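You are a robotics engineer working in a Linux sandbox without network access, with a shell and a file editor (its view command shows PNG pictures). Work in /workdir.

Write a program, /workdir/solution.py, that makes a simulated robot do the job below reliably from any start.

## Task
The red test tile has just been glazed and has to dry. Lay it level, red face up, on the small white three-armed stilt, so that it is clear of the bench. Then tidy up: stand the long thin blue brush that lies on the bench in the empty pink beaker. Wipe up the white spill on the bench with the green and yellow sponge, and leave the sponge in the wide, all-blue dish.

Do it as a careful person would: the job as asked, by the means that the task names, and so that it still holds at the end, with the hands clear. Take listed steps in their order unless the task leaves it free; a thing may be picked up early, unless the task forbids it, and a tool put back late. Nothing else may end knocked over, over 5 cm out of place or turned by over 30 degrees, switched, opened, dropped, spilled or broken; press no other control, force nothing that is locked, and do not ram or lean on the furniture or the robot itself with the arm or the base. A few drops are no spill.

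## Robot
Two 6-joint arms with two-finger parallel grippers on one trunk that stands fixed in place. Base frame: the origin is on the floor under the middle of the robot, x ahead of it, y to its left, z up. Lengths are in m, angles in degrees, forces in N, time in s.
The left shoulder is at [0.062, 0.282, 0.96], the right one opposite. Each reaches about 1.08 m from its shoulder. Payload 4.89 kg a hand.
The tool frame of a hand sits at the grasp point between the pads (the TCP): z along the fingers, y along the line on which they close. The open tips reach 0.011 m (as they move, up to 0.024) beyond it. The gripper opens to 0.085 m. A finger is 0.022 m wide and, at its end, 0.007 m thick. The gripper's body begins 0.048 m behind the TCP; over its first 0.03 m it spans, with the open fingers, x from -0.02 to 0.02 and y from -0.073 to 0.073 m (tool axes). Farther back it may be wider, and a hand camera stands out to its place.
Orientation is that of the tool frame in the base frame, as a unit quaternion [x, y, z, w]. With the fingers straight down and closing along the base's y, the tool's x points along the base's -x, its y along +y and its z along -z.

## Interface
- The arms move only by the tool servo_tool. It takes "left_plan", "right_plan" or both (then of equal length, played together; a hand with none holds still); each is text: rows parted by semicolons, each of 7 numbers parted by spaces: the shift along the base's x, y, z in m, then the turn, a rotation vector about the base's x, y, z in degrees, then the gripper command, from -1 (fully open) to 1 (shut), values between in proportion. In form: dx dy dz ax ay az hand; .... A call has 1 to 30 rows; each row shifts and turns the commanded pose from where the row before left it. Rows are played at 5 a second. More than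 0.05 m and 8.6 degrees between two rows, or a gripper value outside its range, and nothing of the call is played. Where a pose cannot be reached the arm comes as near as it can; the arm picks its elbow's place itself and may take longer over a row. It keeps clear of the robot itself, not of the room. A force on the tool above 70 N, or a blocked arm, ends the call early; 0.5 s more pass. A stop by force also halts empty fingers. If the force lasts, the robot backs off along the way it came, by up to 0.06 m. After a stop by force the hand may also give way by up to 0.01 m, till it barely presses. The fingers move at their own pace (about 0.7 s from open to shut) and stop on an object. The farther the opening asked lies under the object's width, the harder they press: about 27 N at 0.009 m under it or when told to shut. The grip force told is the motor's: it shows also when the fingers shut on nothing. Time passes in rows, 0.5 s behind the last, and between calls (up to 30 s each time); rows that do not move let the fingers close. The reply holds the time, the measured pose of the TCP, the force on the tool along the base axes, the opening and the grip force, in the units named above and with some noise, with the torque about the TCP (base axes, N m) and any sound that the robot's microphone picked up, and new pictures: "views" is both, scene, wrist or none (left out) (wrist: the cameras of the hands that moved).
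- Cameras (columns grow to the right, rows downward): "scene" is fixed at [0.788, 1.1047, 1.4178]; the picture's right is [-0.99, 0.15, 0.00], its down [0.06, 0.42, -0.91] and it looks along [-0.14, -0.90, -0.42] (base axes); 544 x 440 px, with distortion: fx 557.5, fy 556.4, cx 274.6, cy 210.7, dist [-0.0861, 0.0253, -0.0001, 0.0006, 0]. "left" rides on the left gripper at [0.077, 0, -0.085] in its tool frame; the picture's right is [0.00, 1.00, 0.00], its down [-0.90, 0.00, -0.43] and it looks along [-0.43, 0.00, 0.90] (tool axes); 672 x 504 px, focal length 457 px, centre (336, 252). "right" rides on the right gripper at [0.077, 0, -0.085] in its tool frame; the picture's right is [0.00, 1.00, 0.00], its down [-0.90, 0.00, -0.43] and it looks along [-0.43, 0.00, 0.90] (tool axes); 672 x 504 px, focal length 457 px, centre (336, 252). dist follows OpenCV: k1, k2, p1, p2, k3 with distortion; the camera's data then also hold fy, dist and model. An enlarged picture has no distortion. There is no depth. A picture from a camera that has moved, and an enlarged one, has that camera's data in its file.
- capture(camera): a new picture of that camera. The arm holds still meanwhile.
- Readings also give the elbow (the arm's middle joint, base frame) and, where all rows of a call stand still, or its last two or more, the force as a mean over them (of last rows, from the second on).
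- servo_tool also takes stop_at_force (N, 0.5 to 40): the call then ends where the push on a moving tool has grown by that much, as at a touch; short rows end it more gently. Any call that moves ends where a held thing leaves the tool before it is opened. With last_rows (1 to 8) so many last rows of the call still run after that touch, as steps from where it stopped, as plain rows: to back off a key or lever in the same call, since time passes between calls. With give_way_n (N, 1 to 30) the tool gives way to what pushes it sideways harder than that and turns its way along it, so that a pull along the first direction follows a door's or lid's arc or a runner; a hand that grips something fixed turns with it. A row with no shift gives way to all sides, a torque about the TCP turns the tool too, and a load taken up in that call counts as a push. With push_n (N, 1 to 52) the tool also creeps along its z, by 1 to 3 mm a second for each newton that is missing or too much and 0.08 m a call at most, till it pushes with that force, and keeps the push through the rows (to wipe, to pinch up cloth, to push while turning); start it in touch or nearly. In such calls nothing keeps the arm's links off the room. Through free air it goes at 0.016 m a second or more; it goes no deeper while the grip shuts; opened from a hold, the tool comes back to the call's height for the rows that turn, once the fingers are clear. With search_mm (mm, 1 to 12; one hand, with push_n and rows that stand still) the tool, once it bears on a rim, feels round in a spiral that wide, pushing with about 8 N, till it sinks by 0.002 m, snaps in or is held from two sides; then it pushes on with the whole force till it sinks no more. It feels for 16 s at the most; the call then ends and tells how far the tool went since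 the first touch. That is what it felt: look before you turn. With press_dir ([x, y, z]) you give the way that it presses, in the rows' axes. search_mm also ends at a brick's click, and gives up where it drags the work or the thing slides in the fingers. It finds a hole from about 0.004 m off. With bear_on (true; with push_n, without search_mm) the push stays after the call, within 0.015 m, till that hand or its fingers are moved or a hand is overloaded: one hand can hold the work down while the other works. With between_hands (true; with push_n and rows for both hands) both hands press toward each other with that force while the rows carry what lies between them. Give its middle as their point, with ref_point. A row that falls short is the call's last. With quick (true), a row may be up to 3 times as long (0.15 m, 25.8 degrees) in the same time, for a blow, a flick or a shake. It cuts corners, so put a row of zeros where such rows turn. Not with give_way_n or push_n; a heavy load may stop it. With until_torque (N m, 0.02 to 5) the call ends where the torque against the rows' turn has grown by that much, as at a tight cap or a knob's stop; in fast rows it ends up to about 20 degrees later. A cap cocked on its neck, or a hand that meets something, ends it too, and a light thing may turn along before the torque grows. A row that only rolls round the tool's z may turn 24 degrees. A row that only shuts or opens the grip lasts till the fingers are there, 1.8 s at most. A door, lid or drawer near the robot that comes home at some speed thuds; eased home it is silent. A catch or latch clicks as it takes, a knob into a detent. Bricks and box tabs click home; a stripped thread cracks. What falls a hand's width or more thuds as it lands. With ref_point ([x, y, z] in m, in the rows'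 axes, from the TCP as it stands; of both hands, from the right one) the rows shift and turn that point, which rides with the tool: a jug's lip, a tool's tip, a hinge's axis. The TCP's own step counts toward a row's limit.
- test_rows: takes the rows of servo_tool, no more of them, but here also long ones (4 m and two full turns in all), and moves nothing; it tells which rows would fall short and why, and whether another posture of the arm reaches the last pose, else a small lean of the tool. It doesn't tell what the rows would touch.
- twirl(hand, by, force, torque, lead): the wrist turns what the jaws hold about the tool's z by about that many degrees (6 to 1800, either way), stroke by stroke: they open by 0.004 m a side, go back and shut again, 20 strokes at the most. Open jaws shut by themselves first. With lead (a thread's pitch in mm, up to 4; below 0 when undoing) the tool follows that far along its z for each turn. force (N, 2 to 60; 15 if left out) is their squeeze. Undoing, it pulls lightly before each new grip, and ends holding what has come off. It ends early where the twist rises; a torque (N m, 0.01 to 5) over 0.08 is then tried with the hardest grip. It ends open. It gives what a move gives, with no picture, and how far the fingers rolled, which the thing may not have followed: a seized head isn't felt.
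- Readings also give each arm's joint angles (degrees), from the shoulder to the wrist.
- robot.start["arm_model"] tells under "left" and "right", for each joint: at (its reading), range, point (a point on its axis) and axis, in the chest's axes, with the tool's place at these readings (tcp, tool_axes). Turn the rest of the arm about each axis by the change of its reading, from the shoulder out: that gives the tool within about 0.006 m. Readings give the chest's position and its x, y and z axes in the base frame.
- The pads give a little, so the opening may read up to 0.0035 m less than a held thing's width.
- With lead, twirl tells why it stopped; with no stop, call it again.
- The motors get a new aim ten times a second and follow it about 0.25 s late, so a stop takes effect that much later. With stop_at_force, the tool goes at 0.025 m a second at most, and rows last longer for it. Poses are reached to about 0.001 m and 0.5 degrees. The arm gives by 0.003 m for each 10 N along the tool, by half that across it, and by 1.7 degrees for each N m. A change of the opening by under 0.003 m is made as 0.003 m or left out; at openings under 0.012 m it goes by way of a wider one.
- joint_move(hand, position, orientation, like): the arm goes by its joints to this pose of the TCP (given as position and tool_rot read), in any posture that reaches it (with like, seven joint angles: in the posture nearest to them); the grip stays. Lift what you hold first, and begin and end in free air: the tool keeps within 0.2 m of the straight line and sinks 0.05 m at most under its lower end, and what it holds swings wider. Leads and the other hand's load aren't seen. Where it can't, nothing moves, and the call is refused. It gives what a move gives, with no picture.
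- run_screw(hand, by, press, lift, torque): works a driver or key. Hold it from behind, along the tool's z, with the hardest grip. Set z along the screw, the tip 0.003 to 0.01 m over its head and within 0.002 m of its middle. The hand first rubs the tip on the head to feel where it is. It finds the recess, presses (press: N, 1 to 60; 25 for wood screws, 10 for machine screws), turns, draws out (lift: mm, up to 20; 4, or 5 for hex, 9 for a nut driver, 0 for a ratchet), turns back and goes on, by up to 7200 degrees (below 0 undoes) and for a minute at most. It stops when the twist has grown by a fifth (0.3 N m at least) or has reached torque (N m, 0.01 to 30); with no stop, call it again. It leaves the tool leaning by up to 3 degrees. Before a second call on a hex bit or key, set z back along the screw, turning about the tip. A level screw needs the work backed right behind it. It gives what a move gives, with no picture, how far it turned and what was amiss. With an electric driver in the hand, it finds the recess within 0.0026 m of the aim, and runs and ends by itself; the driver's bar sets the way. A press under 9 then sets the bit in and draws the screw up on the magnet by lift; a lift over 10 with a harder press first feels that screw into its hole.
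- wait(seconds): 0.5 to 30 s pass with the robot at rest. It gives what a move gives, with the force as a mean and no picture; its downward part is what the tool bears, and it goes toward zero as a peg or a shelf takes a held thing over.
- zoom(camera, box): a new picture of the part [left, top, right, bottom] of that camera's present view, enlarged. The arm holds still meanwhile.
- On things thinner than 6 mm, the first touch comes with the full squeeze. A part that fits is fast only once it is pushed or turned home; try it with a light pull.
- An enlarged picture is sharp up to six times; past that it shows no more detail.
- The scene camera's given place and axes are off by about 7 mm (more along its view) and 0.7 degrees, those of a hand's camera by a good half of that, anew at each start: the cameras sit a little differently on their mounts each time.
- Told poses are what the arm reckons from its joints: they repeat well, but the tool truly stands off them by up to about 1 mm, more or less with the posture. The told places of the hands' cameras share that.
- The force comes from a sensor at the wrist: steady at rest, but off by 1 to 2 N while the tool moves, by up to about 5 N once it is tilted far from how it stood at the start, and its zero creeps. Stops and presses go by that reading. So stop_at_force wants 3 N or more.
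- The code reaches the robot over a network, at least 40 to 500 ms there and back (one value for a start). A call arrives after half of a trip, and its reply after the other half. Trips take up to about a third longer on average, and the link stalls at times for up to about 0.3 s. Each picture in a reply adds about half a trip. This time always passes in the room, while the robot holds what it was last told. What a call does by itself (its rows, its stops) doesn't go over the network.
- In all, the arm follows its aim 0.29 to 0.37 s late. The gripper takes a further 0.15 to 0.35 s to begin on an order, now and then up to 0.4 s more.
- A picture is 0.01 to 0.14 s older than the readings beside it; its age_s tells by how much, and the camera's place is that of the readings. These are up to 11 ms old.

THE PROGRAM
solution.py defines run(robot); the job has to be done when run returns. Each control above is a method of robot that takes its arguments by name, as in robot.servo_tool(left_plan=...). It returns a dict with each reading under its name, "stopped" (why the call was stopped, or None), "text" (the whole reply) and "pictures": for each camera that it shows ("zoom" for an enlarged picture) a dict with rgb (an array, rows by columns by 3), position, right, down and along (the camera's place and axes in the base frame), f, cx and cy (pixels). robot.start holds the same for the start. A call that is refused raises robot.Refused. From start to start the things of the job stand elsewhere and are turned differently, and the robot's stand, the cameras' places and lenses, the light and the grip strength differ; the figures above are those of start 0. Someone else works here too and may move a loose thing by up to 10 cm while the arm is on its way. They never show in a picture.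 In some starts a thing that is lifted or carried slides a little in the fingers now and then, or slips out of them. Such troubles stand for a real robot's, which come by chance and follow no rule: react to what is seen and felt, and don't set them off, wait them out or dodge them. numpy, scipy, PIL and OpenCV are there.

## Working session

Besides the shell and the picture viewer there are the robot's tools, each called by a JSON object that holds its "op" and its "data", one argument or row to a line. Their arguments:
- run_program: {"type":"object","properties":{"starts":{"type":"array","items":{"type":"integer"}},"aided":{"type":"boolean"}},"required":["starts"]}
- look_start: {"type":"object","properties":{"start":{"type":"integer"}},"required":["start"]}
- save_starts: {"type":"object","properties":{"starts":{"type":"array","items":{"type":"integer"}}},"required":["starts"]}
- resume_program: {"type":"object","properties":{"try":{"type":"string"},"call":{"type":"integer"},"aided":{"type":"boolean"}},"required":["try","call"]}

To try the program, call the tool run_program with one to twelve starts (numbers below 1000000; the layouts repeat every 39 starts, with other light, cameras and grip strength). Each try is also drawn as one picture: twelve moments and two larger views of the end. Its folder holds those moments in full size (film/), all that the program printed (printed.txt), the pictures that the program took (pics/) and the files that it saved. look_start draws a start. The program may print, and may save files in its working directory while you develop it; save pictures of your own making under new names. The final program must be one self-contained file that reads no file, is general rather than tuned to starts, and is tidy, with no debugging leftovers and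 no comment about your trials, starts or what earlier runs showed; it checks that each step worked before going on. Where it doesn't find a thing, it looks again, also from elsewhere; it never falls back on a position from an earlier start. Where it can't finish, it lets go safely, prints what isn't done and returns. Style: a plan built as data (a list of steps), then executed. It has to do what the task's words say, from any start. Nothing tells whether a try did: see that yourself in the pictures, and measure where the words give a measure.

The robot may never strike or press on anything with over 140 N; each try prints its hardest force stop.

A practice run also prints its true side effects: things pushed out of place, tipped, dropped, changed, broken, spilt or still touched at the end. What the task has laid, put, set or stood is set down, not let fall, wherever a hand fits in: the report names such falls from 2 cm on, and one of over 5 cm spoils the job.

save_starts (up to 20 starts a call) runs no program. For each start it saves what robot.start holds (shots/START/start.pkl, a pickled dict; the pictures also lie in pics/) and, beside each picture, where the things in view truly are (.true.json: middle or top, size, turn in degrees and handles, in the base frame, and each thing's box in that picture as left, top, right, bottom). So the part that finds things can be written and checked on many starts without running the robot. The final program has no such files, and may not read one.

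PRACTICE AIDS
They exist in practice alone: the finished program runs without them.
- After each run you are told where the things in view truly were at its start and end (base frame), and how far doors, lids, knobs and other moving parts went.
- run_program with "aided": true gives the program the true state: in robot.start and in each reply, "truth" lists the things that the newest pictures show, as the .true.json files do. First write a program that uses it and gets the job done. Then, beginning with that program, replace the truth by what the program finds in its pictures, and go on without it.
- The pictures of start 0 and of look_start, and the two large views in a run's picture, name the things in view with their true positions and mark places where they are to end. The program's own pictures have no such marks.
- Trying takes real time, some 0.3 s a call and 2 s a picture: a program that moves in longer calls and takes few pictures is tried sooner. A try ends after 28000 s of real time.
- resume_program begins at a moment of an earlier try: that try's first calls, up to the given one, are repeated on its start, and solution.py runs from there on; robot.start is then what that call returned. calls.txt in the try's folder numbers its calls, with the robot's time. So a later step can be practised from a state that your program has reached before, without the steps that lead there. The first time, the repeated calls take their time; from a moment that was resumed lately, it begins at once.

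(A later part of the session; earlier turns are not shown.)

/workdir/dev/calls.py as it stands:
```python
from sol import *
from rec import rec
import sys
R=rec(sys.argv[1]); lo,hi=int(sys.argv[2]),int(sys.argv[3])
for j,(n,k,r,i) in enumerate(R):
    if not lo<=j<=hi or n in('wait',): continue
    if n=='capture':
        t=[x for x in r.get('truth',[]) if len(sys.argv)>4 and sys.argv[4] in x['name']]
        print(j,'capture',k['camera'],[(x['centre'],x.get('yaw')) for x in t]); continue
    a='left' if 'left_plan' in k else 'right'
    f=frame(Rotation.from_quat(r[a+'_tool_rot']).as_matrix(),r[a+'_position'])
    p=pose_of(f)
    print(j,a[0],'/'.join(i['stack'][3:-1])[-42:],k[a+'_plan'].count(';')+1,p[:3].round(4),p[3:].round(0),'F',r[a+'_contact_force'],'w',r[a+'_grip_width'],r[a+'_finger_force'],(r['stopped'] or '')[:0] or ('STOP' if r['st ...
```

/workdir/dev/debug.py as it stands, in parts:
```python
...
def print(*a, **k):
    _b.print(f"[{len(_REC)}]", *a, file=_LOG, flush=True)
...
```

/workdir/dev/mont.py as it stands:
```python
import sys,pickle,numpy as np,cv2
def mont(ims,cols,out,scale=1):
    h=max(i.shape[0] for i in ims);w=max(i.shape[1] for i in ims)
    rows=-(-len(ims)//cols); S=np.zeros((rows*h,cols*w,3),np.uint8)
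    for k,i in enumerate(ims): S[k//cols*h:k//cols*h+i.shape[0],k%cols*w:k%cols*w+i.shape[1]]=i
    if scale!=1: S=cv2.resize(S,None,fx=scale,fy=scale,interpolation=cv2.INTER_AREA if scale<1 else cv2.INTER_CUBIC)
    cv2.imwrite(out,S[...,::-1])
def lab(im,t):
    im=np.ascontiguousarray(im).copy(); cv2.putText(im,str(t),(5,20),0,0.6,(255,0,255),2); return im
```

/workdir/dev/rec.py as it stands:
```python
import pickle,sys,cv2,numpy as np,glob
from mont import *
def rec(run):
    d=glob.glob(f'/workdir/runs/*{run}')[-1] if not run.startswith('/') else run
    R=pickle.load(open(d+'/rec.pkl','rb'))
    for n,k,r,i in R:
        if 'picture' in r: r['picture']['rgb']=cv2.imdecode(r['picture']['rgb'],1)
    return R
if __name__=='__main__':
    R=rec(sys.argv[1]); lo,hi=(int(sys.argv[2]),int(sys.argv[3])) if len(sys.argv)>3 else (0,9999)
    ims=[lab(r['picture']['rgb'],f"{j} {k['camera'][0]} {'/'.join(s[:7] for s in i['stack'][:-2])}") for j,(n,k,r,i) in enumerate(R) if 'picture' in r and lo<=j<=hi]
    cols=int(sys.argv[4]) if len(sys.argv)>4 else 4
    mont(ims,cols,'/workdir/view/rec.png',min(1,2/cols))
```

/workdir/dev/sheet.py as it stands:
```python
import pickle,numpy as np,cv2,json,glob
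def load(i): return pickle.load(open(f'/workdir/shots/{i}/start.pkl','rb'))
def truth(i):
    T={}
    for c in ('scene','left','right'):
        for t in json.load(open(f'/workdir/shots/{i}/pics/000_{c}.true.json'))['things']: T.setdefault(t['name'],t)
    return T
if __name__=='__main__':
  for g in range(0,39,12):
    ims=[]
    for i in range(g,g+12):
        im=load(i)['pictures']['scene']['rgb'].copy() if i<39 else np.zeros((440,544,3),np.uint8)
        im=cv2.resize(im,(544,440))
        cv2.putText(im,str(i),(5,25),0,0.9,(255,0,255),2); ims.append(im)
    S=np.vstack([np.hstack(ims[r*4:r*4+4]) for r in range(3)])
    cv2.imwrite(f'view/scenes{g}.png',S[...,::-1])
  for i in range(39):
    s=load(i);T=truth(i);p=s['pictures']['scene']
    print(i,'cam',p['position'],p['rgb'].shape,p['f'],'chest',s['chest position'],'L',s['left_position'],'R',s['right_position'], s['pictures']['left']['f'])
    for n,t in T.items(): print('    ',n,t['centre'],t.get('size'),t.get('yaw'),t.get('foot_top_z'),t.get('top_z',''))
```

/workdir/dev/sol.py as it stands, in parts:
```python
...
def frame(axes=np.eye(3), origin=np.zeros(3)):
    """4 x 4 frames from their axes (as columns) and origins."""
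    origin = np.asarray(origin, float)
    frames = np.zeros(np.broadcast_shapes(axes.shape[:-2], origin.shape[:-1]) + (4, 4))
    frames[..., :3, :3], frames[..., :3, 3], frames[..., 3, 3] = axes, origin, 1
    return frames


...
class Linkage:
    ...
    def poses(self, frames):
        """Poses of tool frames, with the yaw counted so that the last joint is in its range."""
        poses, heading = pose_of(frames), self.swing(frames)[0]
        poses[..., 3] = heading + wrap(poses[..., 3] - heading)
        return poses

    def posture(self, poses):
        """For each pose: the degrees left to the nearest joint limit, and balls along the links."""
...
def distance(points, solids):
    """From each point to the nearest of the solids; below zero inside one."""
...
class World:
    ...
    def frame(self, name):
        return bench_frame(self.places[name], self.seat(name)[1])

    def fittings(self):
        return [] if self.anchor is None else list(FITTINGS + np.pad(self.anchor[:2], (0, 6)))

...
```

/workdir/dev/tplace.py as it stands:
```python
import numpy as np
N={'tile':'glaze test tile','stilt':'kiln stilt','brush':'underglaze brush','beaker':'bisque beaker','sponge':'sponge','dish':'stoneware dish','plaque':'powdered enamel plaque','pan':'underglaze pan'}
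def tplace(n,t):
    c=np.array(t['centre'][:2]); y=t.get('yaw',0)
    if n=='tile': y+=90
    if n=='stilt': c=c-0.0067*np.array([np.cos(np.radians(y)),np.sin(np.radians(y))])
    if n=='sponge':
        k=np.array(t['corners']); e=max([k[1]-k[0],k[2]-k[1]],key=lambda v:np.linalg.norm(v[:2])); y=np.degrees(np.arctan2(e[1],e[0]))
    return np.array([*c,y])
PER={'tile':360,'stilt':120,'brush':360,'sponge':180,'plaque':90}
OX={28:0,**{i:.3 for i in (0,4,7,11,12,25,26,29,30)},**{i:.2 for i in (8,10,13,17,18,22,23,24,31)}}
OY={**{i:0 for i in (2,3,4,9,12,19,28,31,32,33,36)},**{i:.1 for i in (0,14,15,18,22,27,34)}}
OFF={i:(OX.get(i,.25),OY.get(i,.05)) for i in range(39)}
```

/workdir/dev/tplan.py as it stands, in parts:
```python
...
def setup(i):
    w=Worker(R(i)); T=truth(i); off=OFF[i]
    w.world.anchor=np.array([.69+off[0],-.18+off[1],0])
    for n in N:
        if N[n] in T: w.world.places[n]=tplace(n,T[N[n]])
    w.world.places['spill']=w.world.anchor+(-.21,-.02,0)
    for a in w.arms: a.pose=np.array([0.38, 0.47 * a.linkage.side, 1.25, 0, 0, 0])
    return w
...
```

```bash
cd /workdir/dev; python3 rec.py 011_start38 114 160 4; cp ../view/rec.png ../view/rec38.png; python3 rec.py 011_start28 85 165 5; cp ../view/rec.png ../view/rec28.png; cd ..; for s in 0 7 12 13 19 21 24 36; do echo == $s; grep -v '^\[[0-9]*\] \(locate\|felt\|lower\|load tile\|load brush\)' runs/011_start$s/log.txt | cut -c1-150 | grep -v "lay the tile" | tr '\n' '|'; echo; done
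```

```text
== 0
[79] level 0.86 0.0071 0.0013 6.0|[110] blue 211|[114] stain 1398 0 4404 1 0.8814417|[137] load sponge 0.0421 4.4 [0.14] [0.32] 0.3 [-11.8  10.3  22.1]|[138] STOPPED stopped in row 8 (left hand): the held thing left the tool; the commanded pose is now the measured one ['carry_out', 'attempt', 'wipe', |[138] Trouble: the left hand did not get to its pose (stopped in row 8 (left hand): the held thing left the tool; the commanded pose is now the measur|[168] load sponge 0.0421 4.5 [0.1] [0.65] 0.5 [1.2 7.8 1.3]|[172] load sponge 0.0421 4.6 [0.13] [0.65] 0.47 [0.7 7.1 0.8]|[173] wipe 0.0005 [-1.4 -0.6  3.7] 9|[188] stain 0 120 4404 2 0.8814417|[194] load sponge 0.0421 4.8 [0.12] [0.65] 0.44 [0.9 7.1 0.9]|[203] in dish 0.006174544517614071|[204] calls 204 pics 44 real 1136 cpu 14 clock [384.2]|
== 7
[77] level 0.88 0.0046 0.0024 0.5|[109] blue 240|[113] stain 1400 0 4404 1 1.0|[128] load sponge 0.0416 4.6 [-0.01] [0.4] 0.21 [3.4 4.7 0.2]|[132] load sponge 0.0416 4.6 [-0.01] [0.4] 0.22 [5.  3.5 0. ]|[133] wipe -0.0006 [ 0.8 -1.1  5.9] 9|[148] stain 0 3 4404 2 1.0|[154] load sponge 0.0416 4.1 [-0.02] [0.4] 0.18 [-3.9  2.6 11.8]|[163] in dish 0.002061552812809007|[164] calls 164 pics 36 real 883 cpu 12 clock [280.4]|
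== 12
[78] level 0.92 0.0076 0.001 1.6|[142] blue 182|[146] stain 1437 0 4404 1 1.0|[170] load sponge 0.0414 5.9 [0.1] [0.5] 0.52 [2.3 5.6 1.7]|[174] load sponge 0.0414 5.5 [0.05] [0.5] 0.53 [3.8 5.7 1.1]|[175] wipe 0.0009 [-0.6  0.3  3.7] 9|[190] stain 0 0 4404 2 1.0|[196] load sponge 0.0414 5.7 [0.05] [0.5] 0.49 [3.6 5.9 1.1]|[205] in dish 0.0045069390943298935|[206] calls 206 pics 44 real 1098 cpu 16 clock [377.6]|
== 13
[78] level 0.82 0.0061 0.003 1.0|[110] blue 231|[113] stain 1414 0 4404 1 0.92446053|[127] load sponge 0.0416 4.6 [0.] [0.4] 0.23 [3.5 5.4 0.9]|[131] load sponge 0.0416 4.8 [-0.] [0.4] 0.25 [3.8 4.5 0. ]|[132] wipe 0.0005 [-0.6 -0.3  6. ] 9|[144] stain 0 106 4404 1 0.92446053|[150] load sponge 0.0416 5.1 [-0.01] [0.4] 0.24 [ 0.  10.4  0.9]|[159] in dish 0.0012747548783981755|[160] calls 160 pics 35 real 887 cpu 14 clock [266.7]|
== 19
[80] level 0.86 0.004 0.0039 2.2|[113] blue 207|[117] stain 1370 0 4404 1 0.9788215|[159] load sponge 0.0416 5.0 [0.2] [0.42] 0.37 [ 1.1  2.8 12.4]|[163] load sponge 0.0416 5.0 [0.17] [0.42] 0.33 [2.  0.7 8.8]|[164] wipe 0.0012 [-0.1  0.5  3.6] 9|[179] stain 0 0 4404 2 0.9788215|[185] load sponge 0.0416 4.7 [0.13] [0.42] 0.33 [ 4. -2. 12.]|[194] in dish 0.0009070299461721706|[195] calls 195 pics 41 real 1088 cpu 14 clock [335.3]|
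== 21
[77] level 0.91 0.008 0.0012 1.2|[113] blue 244|[117] stain 1397 0 4404 1 0.8641674|[156] load sponge 0.0419 6.4 [0.15] [0.47] 0.42 [ 3.5  1.7 -1.1]|[160] load sponge 0.0419 5.7 [0.14] [0.45] 0.44 [1.4 5.6 1.9]|[161] wipe 0.0006 [0.1 0.3 4. ] 9|[176] stain 0 13 4404 2 0.8641674|[182] load sponge 0.0419 6.1 [0.15] [0.45] 0.45 [1.3 5.5 1.5]|[191] in dish 0.00357945526581909|[192] calls 192 pics 42 real 1022 cpu 16 clock [341.7]|
== 24
[76] level 0.87 0.008 0.0016 1.2|[108] blue 169|[112] stain 1401 0 4404 1 1.0|[126] load sponge 0.0425 6.3 [0.1] [0.32] 0.31 [-4.   7.  13.5]|[130] load sponge 0.0425 5.6 [0.09] [0.3] 0.3 [-6.   4.5 23.3]|[131] wipe -0.0002 [0.7 0.8 3.1] 9|[143] stain 0 43 4404 1 1.0|[149] load sponge 0.0425 6.4 [0.09] [0.32] 0.3 [-4.9 12.6 10.7]|[158] in dish 0.0009544548213762193|[159] calls 159 pics 35 real 907 cpu 13 clock [286.7]|
== 36
[81] level 0.9 0.0064 0.0028 1.1|[113] blue 208|[117] stain 1391 0 4404 1 0.9999578|[131] load sponge 0.0416 4.6 [0.22] [0.43] 0.38 [ 2.7  3.6 15.9]|[135] load sponge 0.0416 4.4 [0.21] [0.43] 0.37 [ 2.5  4.2 16.5]|[136] wipe 0.0012 [0.3 0.5 3.4] 9|[151] stain 0 0 4404 2 0.9999578|[157] load sponge 0.0416 5.3 [0.22] [0.43] 0.35 [ 3.   0.  13.5]|[166] in dish 0.0012500000000000623|[167] calls 167 pics 36 real 976 cpu 14 clock [323.0]|
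```

View /workdir/view/rec38.png

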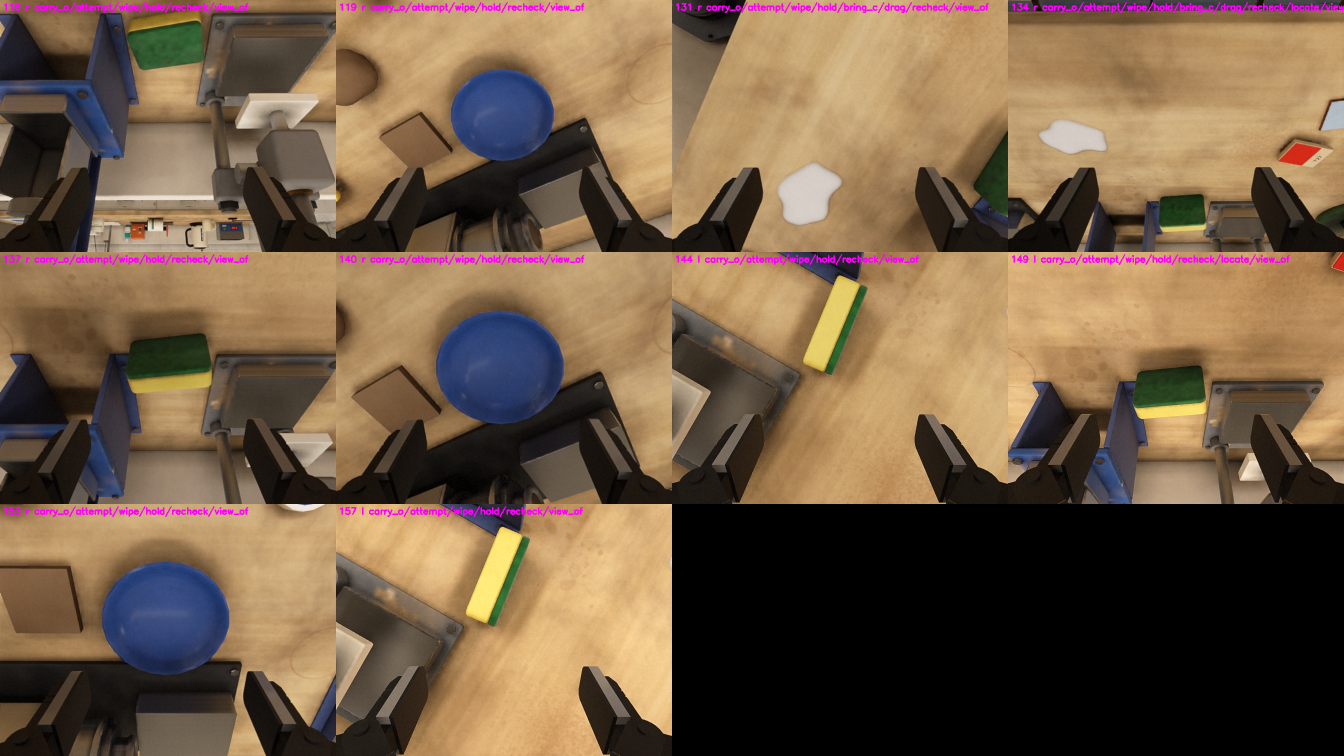

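View /workdir/view/rec28.png

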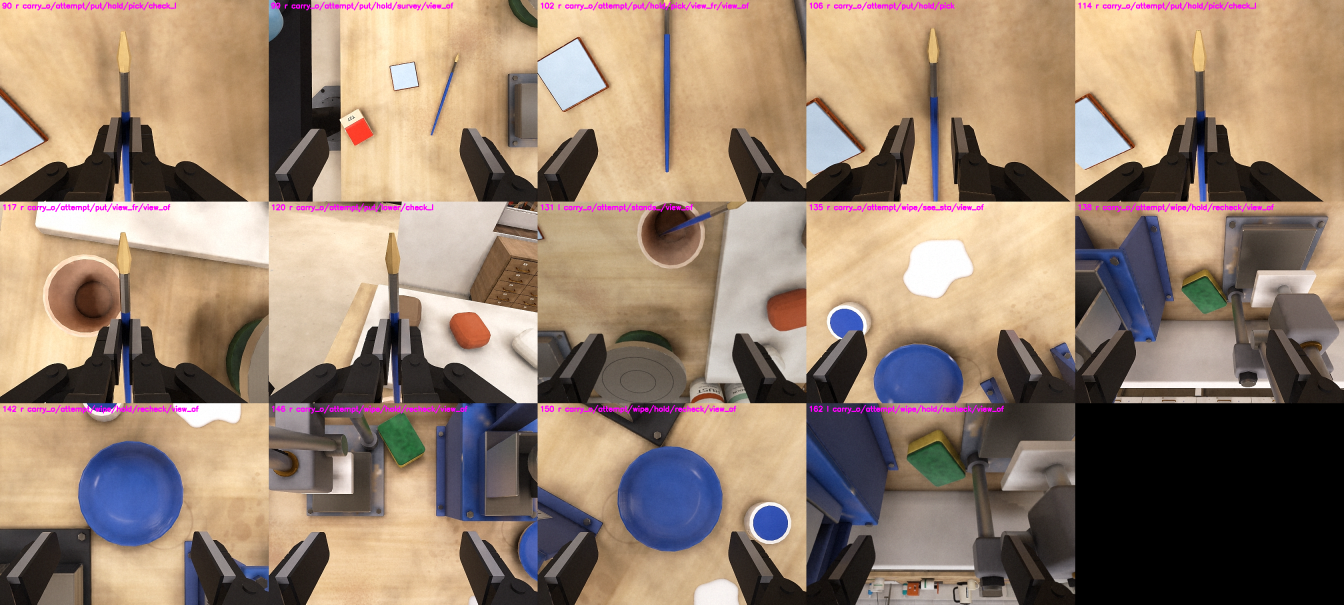

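```bash
cd /workdir; ls runs/011_start28 runs/011_start28/film; cat runs/011_start28/printed.txt | head; sed -n 150,160p runs/011_start28/calls.txt | cut -c1-200; cd dev; python3 - <<'EOF'
from sol import *
from rec import rec
from tplan import setup
R=rec('011_start28')
w=setup(28)
for j in (154,170,186):
    r=R[j][2]; print({k:v for k,v in r.items() if k.startswith('left')})
    f=frame(Rotation.from_quat(r['left_tool_rot']).as_matrix(),r['left_position']); p=w.left.linkage.poses(f)
    sl,b=w.left.linkage.posture(p[None]); b=b[0]
    for k,s in enumerate(w.world.fittings()):
        d=distance(b[:,:3],[s])-b[:,3]
        if d.min()<0.04: print(k,np.round(s,3),d.min().round(4),d.argmin(),b[d.argmin()].round(3))
print(R[150][3]['anchor'])
EOF
```

```text
runs/011_start28:
calls.txt
film
film.png
log.txt
pics
printed.txt
rec.pkl
solution.py

runs/011_start28/film:
00_0s.png
01_21s.png
02_52s.png
03_91s.png
04_115s.png
05_149s.png
06_185s.png
07_235s.png
08_291s.png
09_404s.png
10_501s.png
11_603s.png
150 256.0 s wait
151 256.2 s capture
152 261.2 s servo_tool
153 263.6 s servo_tool
154 268.1 s servo_tool
155 271.7 s servo_tool
156 272.9 s wait
157 274.8 s servo_tool
158 276.6 s servo_tool
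159 279.0 s servo_tool
160 280.4 s wait
{'left_position': [0.8168, -0.0222, 0.9673], 'left_tool_rot': [-0.005, 0.955, 0.002, 0.296], 'left_contact_force': [0.5, -0.3, -0.6], 'left_wrist_torque': [0.04, 0.04, 0.05], 'left_grip_width': 0.0, 'left_finger_force': 34.3, 'left_joint angles': [25.5, 45.2, 0.0, 66.7, 143.5, 104.5, 22.0], 'left_elbow': [0.3291, 0.2841, 1.2599], "left joints allow a turn about the tool's z of": [190.0, -150.0]}
16 [0.785 0.1   0.    0.05  0.028 0.    0.145 0.21 ] 0.0304 11 [0.661 0.134 1.114 0.048]
17 [0.852 0.1   0.    0.02  0.075 0.    0.155 0.21 ] 0.0314 34 [ 0.8   -0.012  1.07   0.018]
19 [0.793 0.058 0.    0.    0.    0.018 0.162 0.214] 0.0309 22 [ 0.776 -0.011  1.027  0.024]
20 [0.779 0.058 0.    0.    0.    0.018 0.214 0.266] 0.0328 23 [ 0.749 -0.023  1.066  0.041]
{'left_position': [0.8169, -0.0227, 0.9663], 'left_tool_rot': [0.003, 0.955, 0.001, 0.297], 'left_contact_force': [0.3, -0.3, -0.4], 'left_wrist_torque': [0.02, 0.04, 0.03], 'left_grip_width': 0.0, 'left_finger_force': 34.6, 'left_joint angles': [25.5, 45.2, 0.0, 66.8, 143.9, 104.3, 21.1], 'left_elbow': [0.3289, 0.2842, 1.2602], "left joints allow a turn about the tool's z of": [190.0, -150.0]}
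16 [0.785 0.1   0.    0.05  0.028 0.    0.145 0.21 ] 0.0303 11 [0.66  0.135 1.113 0.048]
17 [0.852 0.1   0.    0.02  0.075 0.    0.155 0.21 ] 0.0317 34 [ 0.8   -0.013  1.069  0.018]
19 [0.793 0.058 0.    0.    0.    0.018 0.162 0.214] 0.0312 22 [ 0.776 -0.011  1.026  0.024]
20 [0.779 0.058 0.    0.    0.    0.018 0.214 0.266] 0.033 23 [ 0.749 -0.023  1.065  0.041]
{'left_position': [0.8169, -0.0226, 0.9666], 'left_tool_rot': [0.002, 0.955, 0.001, 0.296], 'left_contact_force': [0.7, -0.3, -1.1], 'left_wrist_torque': [0.03, 0.04, 0.04], 'left_grip_width': 0.0, 'left_finger_force': 31.1, 'left_joint angles': [25.4, 45.1, 0.0, 66.8, 143.8, 104.0, 21.1], 'left_elbow': [0.329, 0.2849, 1.2601], "left joints allow a turn about the tool's z of": [190.0, -150.0]}
16 [0.785 0.1   0.    0.05  0.028 0.    0.145 0.21 ] 0.0302 11 [0.661 0.135 1.114 0.048]
17 [0.852 0.1   0.    0.02  0.075 0.    0.155 0.21 ] 0.0315 34 [ 0.8   -0.013  1.069  0.018]
19 [0.793 0.058 0.    0.    0.    0.018 0.162 0.214] 0.031 22 [ 0.776 -0.011  1.026  0.024]
20 [0.779 0.058 0.    0.    0.    0.018 0.214 0.266] 0.0328 23 [ 0.749 -0.023  1.066  0.041]
[ 0.694   -0.18025  0.     ]
```

View /workdir/runs/011_start28/film.png

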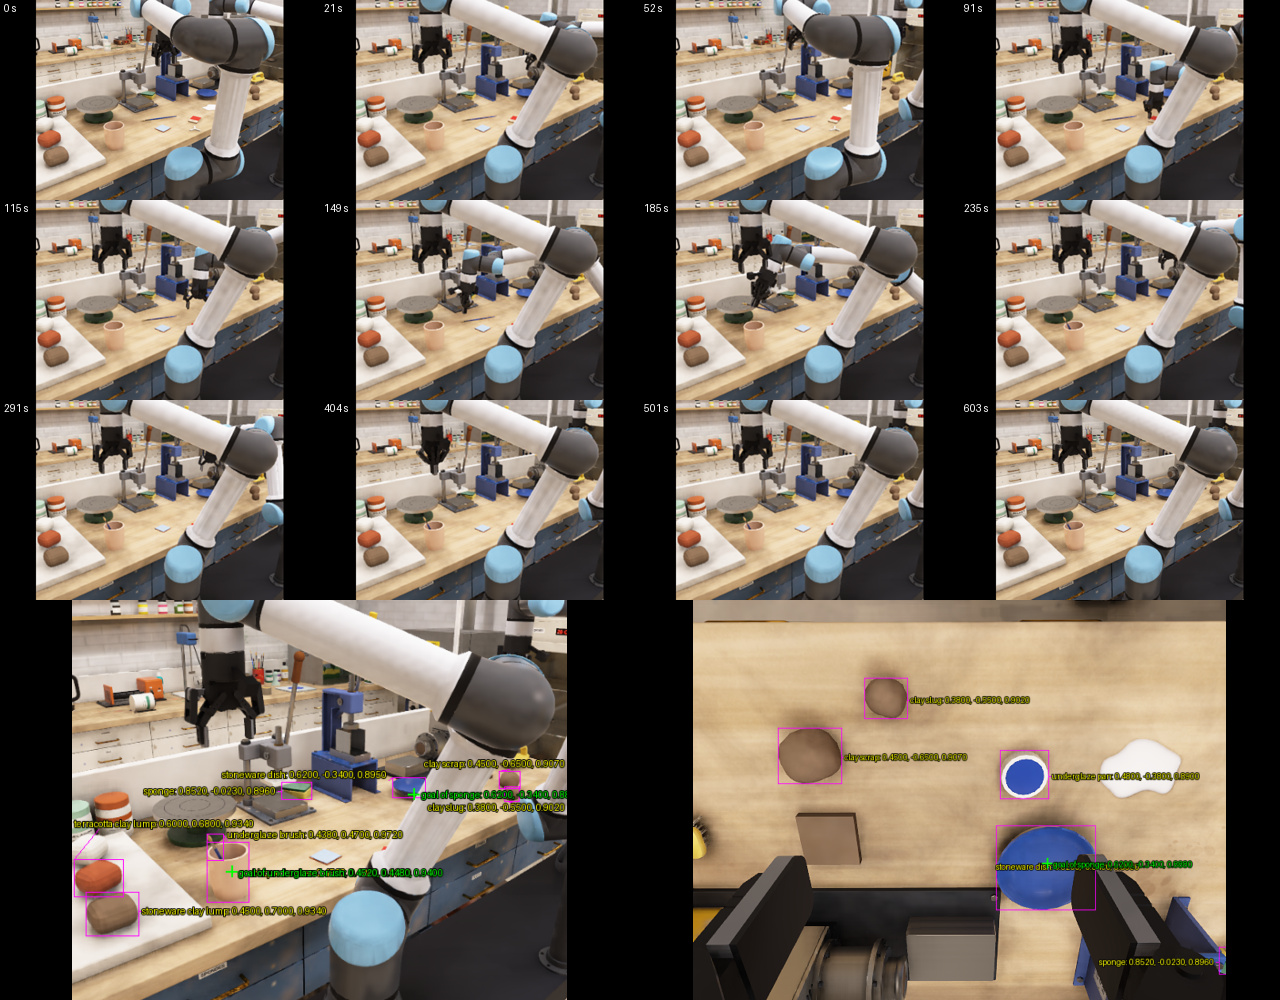

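```bash
cd /workdir/dev; for a in "0 130 139" "0 160 173" "7 121 129" "12 163 171" "19 152 160" "21 149 157" "24 119 127" "36 124 132"; do set -- $a; echo == $1; python3 calls.py 011_start$1 $2 $3 sponge | cut -c1-150 | tail -6; done; ls ../runs; grep -n "sponge" ../runs/00[5-9]*/solution.py | grep -i "grip\|0.04\|hand" | head
```

```text
== 0
132 l ld/bring_closer/pick/reach_down/move/glide 1 [0.9363 0.1427 0.9133] [-38.  10.  -0.] F [-0.2, 0.1, -0.3] w 0.0784 0.0 
133 l hold/bring_closer/pick/set_opening 3 [0.9367 0.1426 0.9167] [-38.  10.  -0.] F [-0.2, 0.7, 4.4] w 0.0429 6.7 
134 l hold/bring_closer/pick/move/glide 6 [0.9369 0.1424 0.9383] [-38.  10.  -0.] F [1.1, -0.7, -2.0] w 0.0421 4.4 
136 capture left [([0.948, 0.135, 0.909], None)]
137 l ld/bring_closer/lower/travel/go/move/glide 8 [0.7867 0.1426 0.9887] [-38.  10.  -0.] F [-0.1, -0.6, 0.1] w 0.0406 0.1 STOP
139 l set_opening 3 [0.7864 0.1426 0.9886] [-38.  10.  -0.] F [0.0, -0.5, 0.2] w 0.0612 0.0 
== 0
167 capture right [([0.774, 0.216, 0.914], None)]
168 r travel/go/move/glide 9 [0.7302 0.0684 1.0486] [32. 23. -3.] F [-1.2, -0.9, 0.7] w 0.0421 4.4 
169 r travel/go/move/glide 9 [ 0.7522 -0.0709  0.9367] [61. 30.  0.] F [-1.0, -0.9, 0.0] w 0.0421 4.5 
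171 capture right [([0.753, -0.067, 0.911], None)]
172 r touch/glide 17 [ 0.7532 -0.0713  0.9178] [60. 30.  0.] F [-1.4, -0.6, 3.7] w 0.0425 6.5 STOP
173 r move/glide 9 [ 0.8382 -0.1211  0.9179] [60. 30.  1.] F [-3.2, -0.3, 3.3] w 0.0425 5.9 
== 7
123 r hold/pick/reach_down/move/glide 1 [1.0038 0.0057 0.9133] [ 2. 40. -0.] F [1.6, 0.3, 0.8] w 0.0784 0.0 
124 r hold/pick/set_opening 3 [1.0036 0.0059 0.9171] [ 2. 40.  0.] F [0.1, -0.3, 4.2] w 0.042 6.9 
125 r hold/pick/move/glide 6 [1.0038 0.0058 0.9386] [ 2. 40.  0.] F [1.5, 0.4, -0.4] w 0.0416 4.8 
127 capture right [([1.028, 0.008, 0.914], None)]
128 r travel/go/move/glide 8 [0.8533 0.0056 0.9887] [ 2. 40.  0.] F [1.5, 0.3, -0.2] w 0.0416 4.2 
129 r travel/go/move/glide 15 [ 0.7183 -0.1459  0.9373] [-75.  40.   0.] F [1.4, -0.8, 1.6] w 0.0416 4.1 
== 12
165 r hold/pick/reach_down/move/glide 1 [0.8544 0.0786 0.9142] [ 2. 20. -0.] F [-0.3, -0.1, 0.3] w 0.0783 0.0 
166 r hold/pick/set_opening 3 [0.8539 0.0789 0.9166] [ 2. 21. -0.] F [-0.4, -0.4, 4.2] w 0.0422 7.5 
167 r hold/pick/move/glide 6 [0.8533 0.0786 0.9393] [ 2. 20. -0.] F [-0.5, -0.2, -0.2] w 0.0414 5.8 
169 capture right [([0.861, 0.078, 0.914], None)]
170 r travel/go/move/glide 7 [ 0.8454 -0.0414  1.0235] [ 6. 21. -1.] F [-0.5, -0.2, 0.0] w 0.0414 5.7 
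171 r travel/go/move/glide 9 [ 0.7555 -0.167   0.9365] [45. 21.  0.] F [0.4, 0.7, 0.2] w 0.0414 5.4 
== 19
154 r hold/pick/reach_down/move/glide 1 [ 0.7622 -0.0425  0.9135] [-23. -20.   0.] F [-0.2, 0.0, 0.6] w 0.0785 0.1 
155 r hold/pick/set_opening 3 [ 0.7628 -0.043   0.9159] [-23. -20.   0.] F [0.1, -0.7, 4.5] w 0.0421 6.9 
156 r hold/pick/move/glide 6 [ 0.7622 -0.0427  0.9388] [-23. -20.   0.] F [-0.5, -0.1, -0.7] w 0.0416 4.4 
158 capture right [([0.759, -0.042, 0.914], None)]
159 r travel/go/move/glide 7 [ 0.8094 -0.1315  1.0232] [-55. -19.  -1.] F [-0.5, 0.7, -0.4] w 0.0416 5.2 
160 r travel/go/move/glide 6 [ 0.7881 -0.217   0.9359] [-60. -20.   0.] F [-0.1, 0.6, 0.0] w 0.0416 4.7 
== 21
151 r hold/pick/reach_down/move/glide 2 [ 0.6614 -0.0152  0.9112] [28.  0. -0.] F [-0.4, 0.0, -0.1] w 0.0784 0.1 
152 r hold/pick/set_opening 3 [ 0.6617 -0.0151  0.9143] [28.  0. -0.] F [-0.5, 0.2, 4.3] w 0.0422 8.1 
153 r hold/pick/move/glide 6 [ 0.6619 -0.0149  0.9367] [28.  0. -0.] F [-0.2, -0.3, -0.4] w 0.0419 5.9 
155 capture right [([0.663, -0.014, 0.913], None)]
156 r travel/go/move/glide 7 [ 0.7462 -0.1116  1.0211] [34.  1. -1.] F [-0.3, 0.1, -0.4] w 0.0419 6.2 
157 r travel/go/move/glide 8 [ 0.7692 -0.2079  0.9344] [75.  0. -0.] F [0.0, -0.2, -0.4] w 0.0419 6.2 
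== 24
121 r hold/pick/reach_down/move/glide 1 [ 0.8238 -0.0088  0.9115] [-116.   -0.    0.] F [0.5, 1.4, 0.7] w 0.0781 0.0 
122 r hold/pick/set_opening 3 [ 0.824  -0.0088  0.914 ] [-116.   -0.   -0.] F [-0.2, 0.9, 3.6] w 0.0433 7.3 
123 r hold/pick/move/glide 6 [ 0.824  -0.009   0.9367] [-116.   -0.   -0.] F [0.4, 0.9, -0.7] w 0.0425 5.9 
125 capture right [([0.819, -0.018, 0.914], None)]
126 r travel/go/move/glide 9 [ 0.7078 -0.1298  0.9982] [-82.  -6.  -2.] F [0.2, 0.9, -0.5] w 0.0425 6.2 
127 r travel/go/move/glide 4 [ 0.728  -0.1732  0.935 ] [-75.  -0.   0.] F [0.6, 1.0, 0.1] w 0.0425 6.2 
== 36
126 r hold/pick/reach_down/move/glide 1 [0.8835 0.0934 0.9136] [-94. -30.  -0.] F [-0.3, -0.7, 0.0] w 0.0785 0.0 
127 r hold/pick/set_opening 3 [0.8839 0.0927 0.9165] [-94. -30.   0.] F [0.4, -1.5, 3.9] w 0.042 6.4 
128 r hold/pick/move/glide 6 [0.8839 0.0934 0.939 ] [-94. -30.   0.] F [1.0, 0.0, -0.9] w 0.0416 4.7 
130 capture right [([0.884, 0.101, 0.914], None)]
131 r travel/go/move/glide 11 [ 0.7849 -0.0928  1.0477] [-96. -37.  -3.] F [0.5, 0.4, -0.5] w 0.0416 5.0 
132 r travel/go/move/glide 9 [ 0.7755 -0.2558  0.9365] [-90. -30.   0.] F [0.3, 0.0, -0.7] w 0.0416 4.8 
002_start1
004_start28
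005_start11
006_start0
006_start11
006_start12
006_start19
006_start2
006_start25
006_start27
006_start28
006_start37
006_start38
006_start4
006_start7
007_start28
008_start4
009_start4
010_start24
010_start4
010_start9
011_start0
011_start12
011_start13
011_start19
011_start21
011_start24
011_start27
011_start28
011_start35
011_start36
011_start38
011_start7
../runs/008_start4/solution.py:560:    "sponge": block(-0.045, 0.045, -0.03, 0.03, SPONGE[2]),
../runs/008_start4/solution.py:759:    "sponge": [Handling(0.078, 0.046, 0.040, SPONGE[2], 0.010, (0, 180), tuple(range(-40, 41, 10)), (0, -0.01, 0.01))],
../runs/009_start4/solution.py:561:    "sponge": block(-0.045, 0.045, -0.03, 0.03, SPONGE[2]),
../runs/009_start4/solution.py:760:    "sponge": [Handling(0.078, 0.046, 0.040, SPONGE[2], 0.010, (0, 180), tuple(range(-40, 41, 10)), (0, -0.01, 0.01))],
```

```bash
cd /workdir/dev; time python3 tplan.py
```

```text
 0 | til l p10 r0 w50 52/70 | bru l p-10 r0 w7 28/37 x28 y-0 | spo RELAY l [ 0.01 10.    0.  ] to [ 0.7  -0.24] 12 1s
 1 | til l p0 r0 w50 26/70 | bru l p10 r0 w7 35/34 x38 y180 | spo RELAY l [ 0. 20.  0.] to [ 0.65 -0.29] 39 1s
 2 | til l p20 r0 w70 13/29 | bru l p10 r0 w7 66/33 x38 y180 | spo r p0 r0 w46 48/79/11 2s
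 3 | til r p0 r0 w70 47/19 | bru l p0 r0 w7 41/26 x36 y-0 | spo r p30 r0 w46 20/60/29 2s
 4 | til r p0 r0 w50 47/70 | bru l p0 r0 w7 50/30 x36 y180 | spo r p10 r0 w46 44/52/40 1s
 5 | til l p0 r0 w50 43/70 | bru l p-10 r0 w7 41/40 x38 y-0 | spo r p20 r0 w46 26/56/50 1s
 6 | til l p0 r0 w50 52/22 | bru l p-10 r0 w7 30/34 x38 y-0 | DRAG l p35 [-0.28  0.  ] 1s
 7 | til r p0 r0 w50 43/70 | bru l p0 r0 w7 65/27 x36 y180 | DRAG l p45 [-0.24  0.  ] 1s
 8 | til l p0 r0 w50 52/19 | bru l p0 r0 w7 33/29 x36 y180 | spo r p10 r0 w46 25/79/21 1s
 9 | til r p0 r0 w50 52/69 | bru l p-10 r0 w7 54/40 x38 y-0 | spo r p0 r0 w46 43/79/22 1s
10 | til l p0 r0 w70 47/23 | bru l p0 r0 w7 56/33 x36 y-0 | DRAG l p20 [-0.26 -0.1 ] 1s
11 | til l p-10 r0 w70 33/29 | bru l p10 r0 w7 58/34 x38 y180 | spo r p20 r0 w46 46/77/18 2s
12 | til r p0 r0 w50 34/70 | bru RELAY l [ -0.08   0.   -13.  ] to [0.7  0.22] 18 | spo r p20 r0 w46 46/77/45 2s
13 | til r p0 r0 w50 52/38 | bru r p0 r0 w7 51/27 x36 y180 | spo r p40 r0 w46 11/38/35 1s
14 | til l p0 r0 w50 28/70 | bru l p0 r0 w7 65/31 x36 y180 | spo RELAY l [-1.e-02  3.e+01  0.e+00] to [0.65 0.14] 8 1s
15 | til l p0 r0 w50 35/48 | bru l p0 r0 w7 61/33 x36 y-0 | spo r p0 r0 w46 36/79/29 1s
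16 | til l p0 r0 w50 52/40 | bru l p0 r0 w7 40/22 x36 y180 | DRAG r p20 [-0.28  0.02] 1s
17 | til r p0 r0 w50 52/70 | bru l p0 r0 w7 26/38 x36 y180 | spo r p0 r0 w46 42/75/13 2s
18 | til l p0 r0 w50 52/70 | bru l p0 r0 w7 65/28 x36 y180 | DRAG l p35 [-0.24  0.02] 1s
19 | til r p0 r0 w50 36/52 | bru l p0 r0 w7 32/40 x36 y180 | DRAG r p55 [-0.28  0.  ] 1s
20 | til l p0 r0 w70 47/14 | bru l p-10 r0 w7 29/39 x38 y-0 | spo r p-30 r0 w46 9/68/52 1s
21 | til l p0 r0 w50 52/70 | bru l p10 r0 w7 15/9 x34 y-0 | DRAG r p35 [-0.28  0.  ] 1s
22 | til l p0 r0 w50 52/70 | bru l p10 r0 w7 43/36 x38 y180 | spo r p20 r0 w46 30/57/34 1s
23 | til l p0 r0 w50 33/70 | bru l p0 r0 w7 30/37 x36 y180 | DRAG l p20 [-0.2   0.02] 1s
24 | til l p0 r0 w50 31/70 | bru l p0 r0 w7 65/40 x36 y180 | spo r p0 r0 w46 18/79/40 1s
25 | til l p0 r0 w50 52/70 | bru l p-10 r0 w7 28/46 x28 y-0 | DRAG l p35 [-0.28  0.  ] 1s
26 | til l p0 r0 w50 52/51 | bru l p0 r0 w7 36/32 x36 y-0 | DRAG l p35 [-0.28  0.  ] 1s
27 | til l p0 r0 w50 52/37 | bru l p0 r0 w7 17/23 x50 y-0 | DRAG l p55 [-0.2  -0.03] 1s
28 | til r p0 r0 w50 52/70 | bru l p0 r0 w7 40/29 x36 y-0 | DRAG l p35 [-0.28 -0.05] 1s
29 | til l p0 r0 w70 19/65 | bru l p10 r0 w7 42/42 x38 y180 | spo r p20 r0 w46 37/77/53 1s
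30 | til l p0 r0 w50 52/24 | bru l p10 r0 w7 66/46 x38 y180 | spo r p-10 r0 w46 12/36/19 1s
31 | til r p0 r0 w50 45/70 | bru l p0 r0 w7 65/40 x36 y180 | spo r p30 r0 w46 14/60/29 1s
32 | til l p0 r0 w50 52/19 | bru l p0 r0 w7 50/32 x36 y180 | spo r p-30 r0 w46 10/72/52 1s
33 | til l p0 r0 w50 52/52 | bru l p10 r0 w7 61/31 x38 y180 | spo r p10 r0 w46 15/79/33 1s
34 | til l p0 r0 w50 52/70 | bru l p0 r0 w7 41/25 x36 y-0 | spo r p10 r0 w46 48/70/25 1s
35 | til l p0 r0 w50 52/70 | bru RELAY l [ 0.02 10.    0.  ] to [0.71 0.05] 33 | spo RELAY l [0.01 0.   0.  ] to [ 0.65 -0.01] 26 3s
36 | til r p0 r0 w50 52/33 | bru r p0 r0 w7 29/35 x26 y-0 | spo r p30 r0 w46 6/60/31 1s
37 | til l p0 r0 w50 45/70 | bru r p-10 r0 w7 23/47 x28 y-0 | DRAG r p55 [-0.2  -0.02] 1s
38 | til l p0 r0 w50 52/32 | bru l p-10 r0 w7 16/14 x34 y180 | DRAG r p45 [-0.28  0.  ] 1s
real	0m47.572s
user	0m43.528s
sys	0m3.684s
```

```bash
cd /workdir/dev; python3 calls.py 011_start0 124 168 sponge | cut -c1-150 | grep -v travel; python3 rec.py 011_start0 124 168 3; cp ../view/rec.png ../view/rec0.png; python3 - <<'EOF'
from sheet import load,truth
import json
for i in (35,0,27,28,38):
    T=truth(i); print(i,json.dumps(T.get('sponge')))
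print([ (k) for k in truth(35)])
EOF
```

```text
125 capture left [([0.947, 0.136, 0.897], None)]
126 l hold/bring_closer/pick/set_opening 3 [0.924  0.15   1.0208] [-38.  25.   0.] F [0.1, -1.0, -0.4] w 0.0784 0.0 
129 capture left [([0.947, 0.136, 0.897], None)]
130 l hold/bring_closer/pick/move/glide 1 [0.9312 0.1464 0.951 ] [-38.  10.   0.] F [0.2, -0.1, -0.1] w 0.0784 0.1 
131 l d/bring_closer/pick/reach_down/touch/glide 10 [0.9368 0.1427 0.9126] [-38.  10.  -0.] F [-0.4, -0.2, 0.1] w 0.0784 0.1 
132 l ld/bring_closer/pick/reach_down/move/glide 1 [0.9363 0.1427 0.9133] [-38.  10.  -0.] F [-0.2, 0.1, -0.3] w 0.0784 0.0 
133 l hold/bring_closer/pick/set_opening 3 [0.9367 0.1426 0.9167] [-38.  10.  -0.] F [-0.2, 0.7, 4.4] w 0.0429 6.7 
134 l hold/bring_closer/pick/move/glide 6 [0.9369 0.1424 0.9383] [-38.  10.  -0.] F [1.1, -0.7, -2.0] w 0.0421 4.4 
136 capture left [([0.948, 0.135, 0.909], None)]
139 l set_opening 3 [0.7864 0.1426 0.9886] [-38.  10.  -0.] F [0.0, -0.5, 0.2] w 0.0612 0.0 
140 l set_opening 3 [0.7864 0.1426 0.9886] [-38.  10.  -0.] F [0.0, -0.6, 0.4] w 0.085 0.1 
144 capture left [([0.772, 0.216, 0.896], None)]
148 capture right [([0.772, 0.216, 0.896], None)]
149 r hold/pick/set_opening 3 [0.7412 0.21   1.0189] [16. 30. -0.] F [-1.8, -1.8, 1.3] w 0.078 0.0 
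152 capture right [([0.772, 0.216, 0.896], None)]
153 r hold/pick/set_opening 3 [0.7536 0.214  0.9521] [-4. 30.  0.] F [-1.6, -1.0, 1.9] w 0.085 0.0 
156 capture right [([0.772, 0.216, 0.896], None)]
157 r hold/pick/set_opening 3 [0.7326 0.2151 1.018 ] [-4. 30. -0.] F [-1.3, -1.1, 1.4] w 0.078 0.0 
160 capture right [([0.772, 0.216, 0.896], None)]
161 r hold/pick/move/glide 1 [0.7507 0.2166 0.9518] [-5. 30. -0.] F [-1.6, -1.8, 1.9] w 0.078 0.1 
162 r hold/pick/reach_down/touch/glide 11 [0.7727 0.2147 0.9144] [-5. 30. -0.] F [-1.5, -1.1, 1.8] w 0.0784 0.0 
163 r hold/pick/reach_down/move/glide 1 [0.7723 0.2137 0.9146] [-4. 30.  0.] F [-1.5, -1.1, 1.5] w 0.0784 0.0 
164 r hold/pick/set_opening 3 [0.7719 0.2139 0.9173] [-4. 30.  1.] F [-2.4, -1.6, 5.4] w 0.0429 6.3 
165 r hold/pick/move/glide 6 [0.7727 0.2139 0.9397] [-4. 30.  0.] F [-1.1, -1.2, 1.4] w 0.0421 4.7 
167 capture right [([0.774, 0.216, 0.914], None)]
35 {"name": "sponge", "centre": [0.901, 0.158, 0.896], "corners": [[0.95, 0.18, 0.88], [0.861, 0.195, 0.883], [0.851, 0.136, 0.883], [0.939, 0.121, 0.909]], "top_z": 0.912, "box": [173, 235, 211, 262]}
0 {"name": "sponge", "centre": [0.947, 0.136, 0.897], "corners": [[1.001, 0.132, 0.909], [0.93, 0.187, 0.909], [0.893, 0.14, 0.884], [0.964, 0.085, 0.884]], "top_z": 0.913, "box": [87, 230, 146, 270]}
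27 {"name": "sponge", "centre": [1.027, 0.073, 0.896], "corners": [[1.08, 0.086, 0.884], [1.035, 0.126, 0.897], [0.975, 0.059, 0.909], [1.019, 0.019, 0.909]], "top_z": 0.912, "box": [180, 258, 223, 280]}
28 {"name": "sponge", "centre": [0.852, -0.023, 0.896], "corners": [[0.906, -0.026, 0.909], [0.875, 0.026, 0.88], [0.798, -0.02, 0.884], [0.829, -0.072, 0.909]], "top_z": 0.912, "box": [230, 200, 263, 219]}
38 {"name": "sponge", "centre": [0.973, 0.008, 0.896], "corners": [[1.011, -0.031, 0.897], [0.994, 0.057, 0.883], [0.935, 0.046, 0.897], [0.952, -0.042, 0.909]], "top_z": 0.912, "box": [135, 241, 179, 272]}
['glaze test tile', 'kiln stilt', 'underglaze brush', 'bisque beaker', 'sponge', 'stoneware dish', 'underglaze pan', 'clay slug']
```

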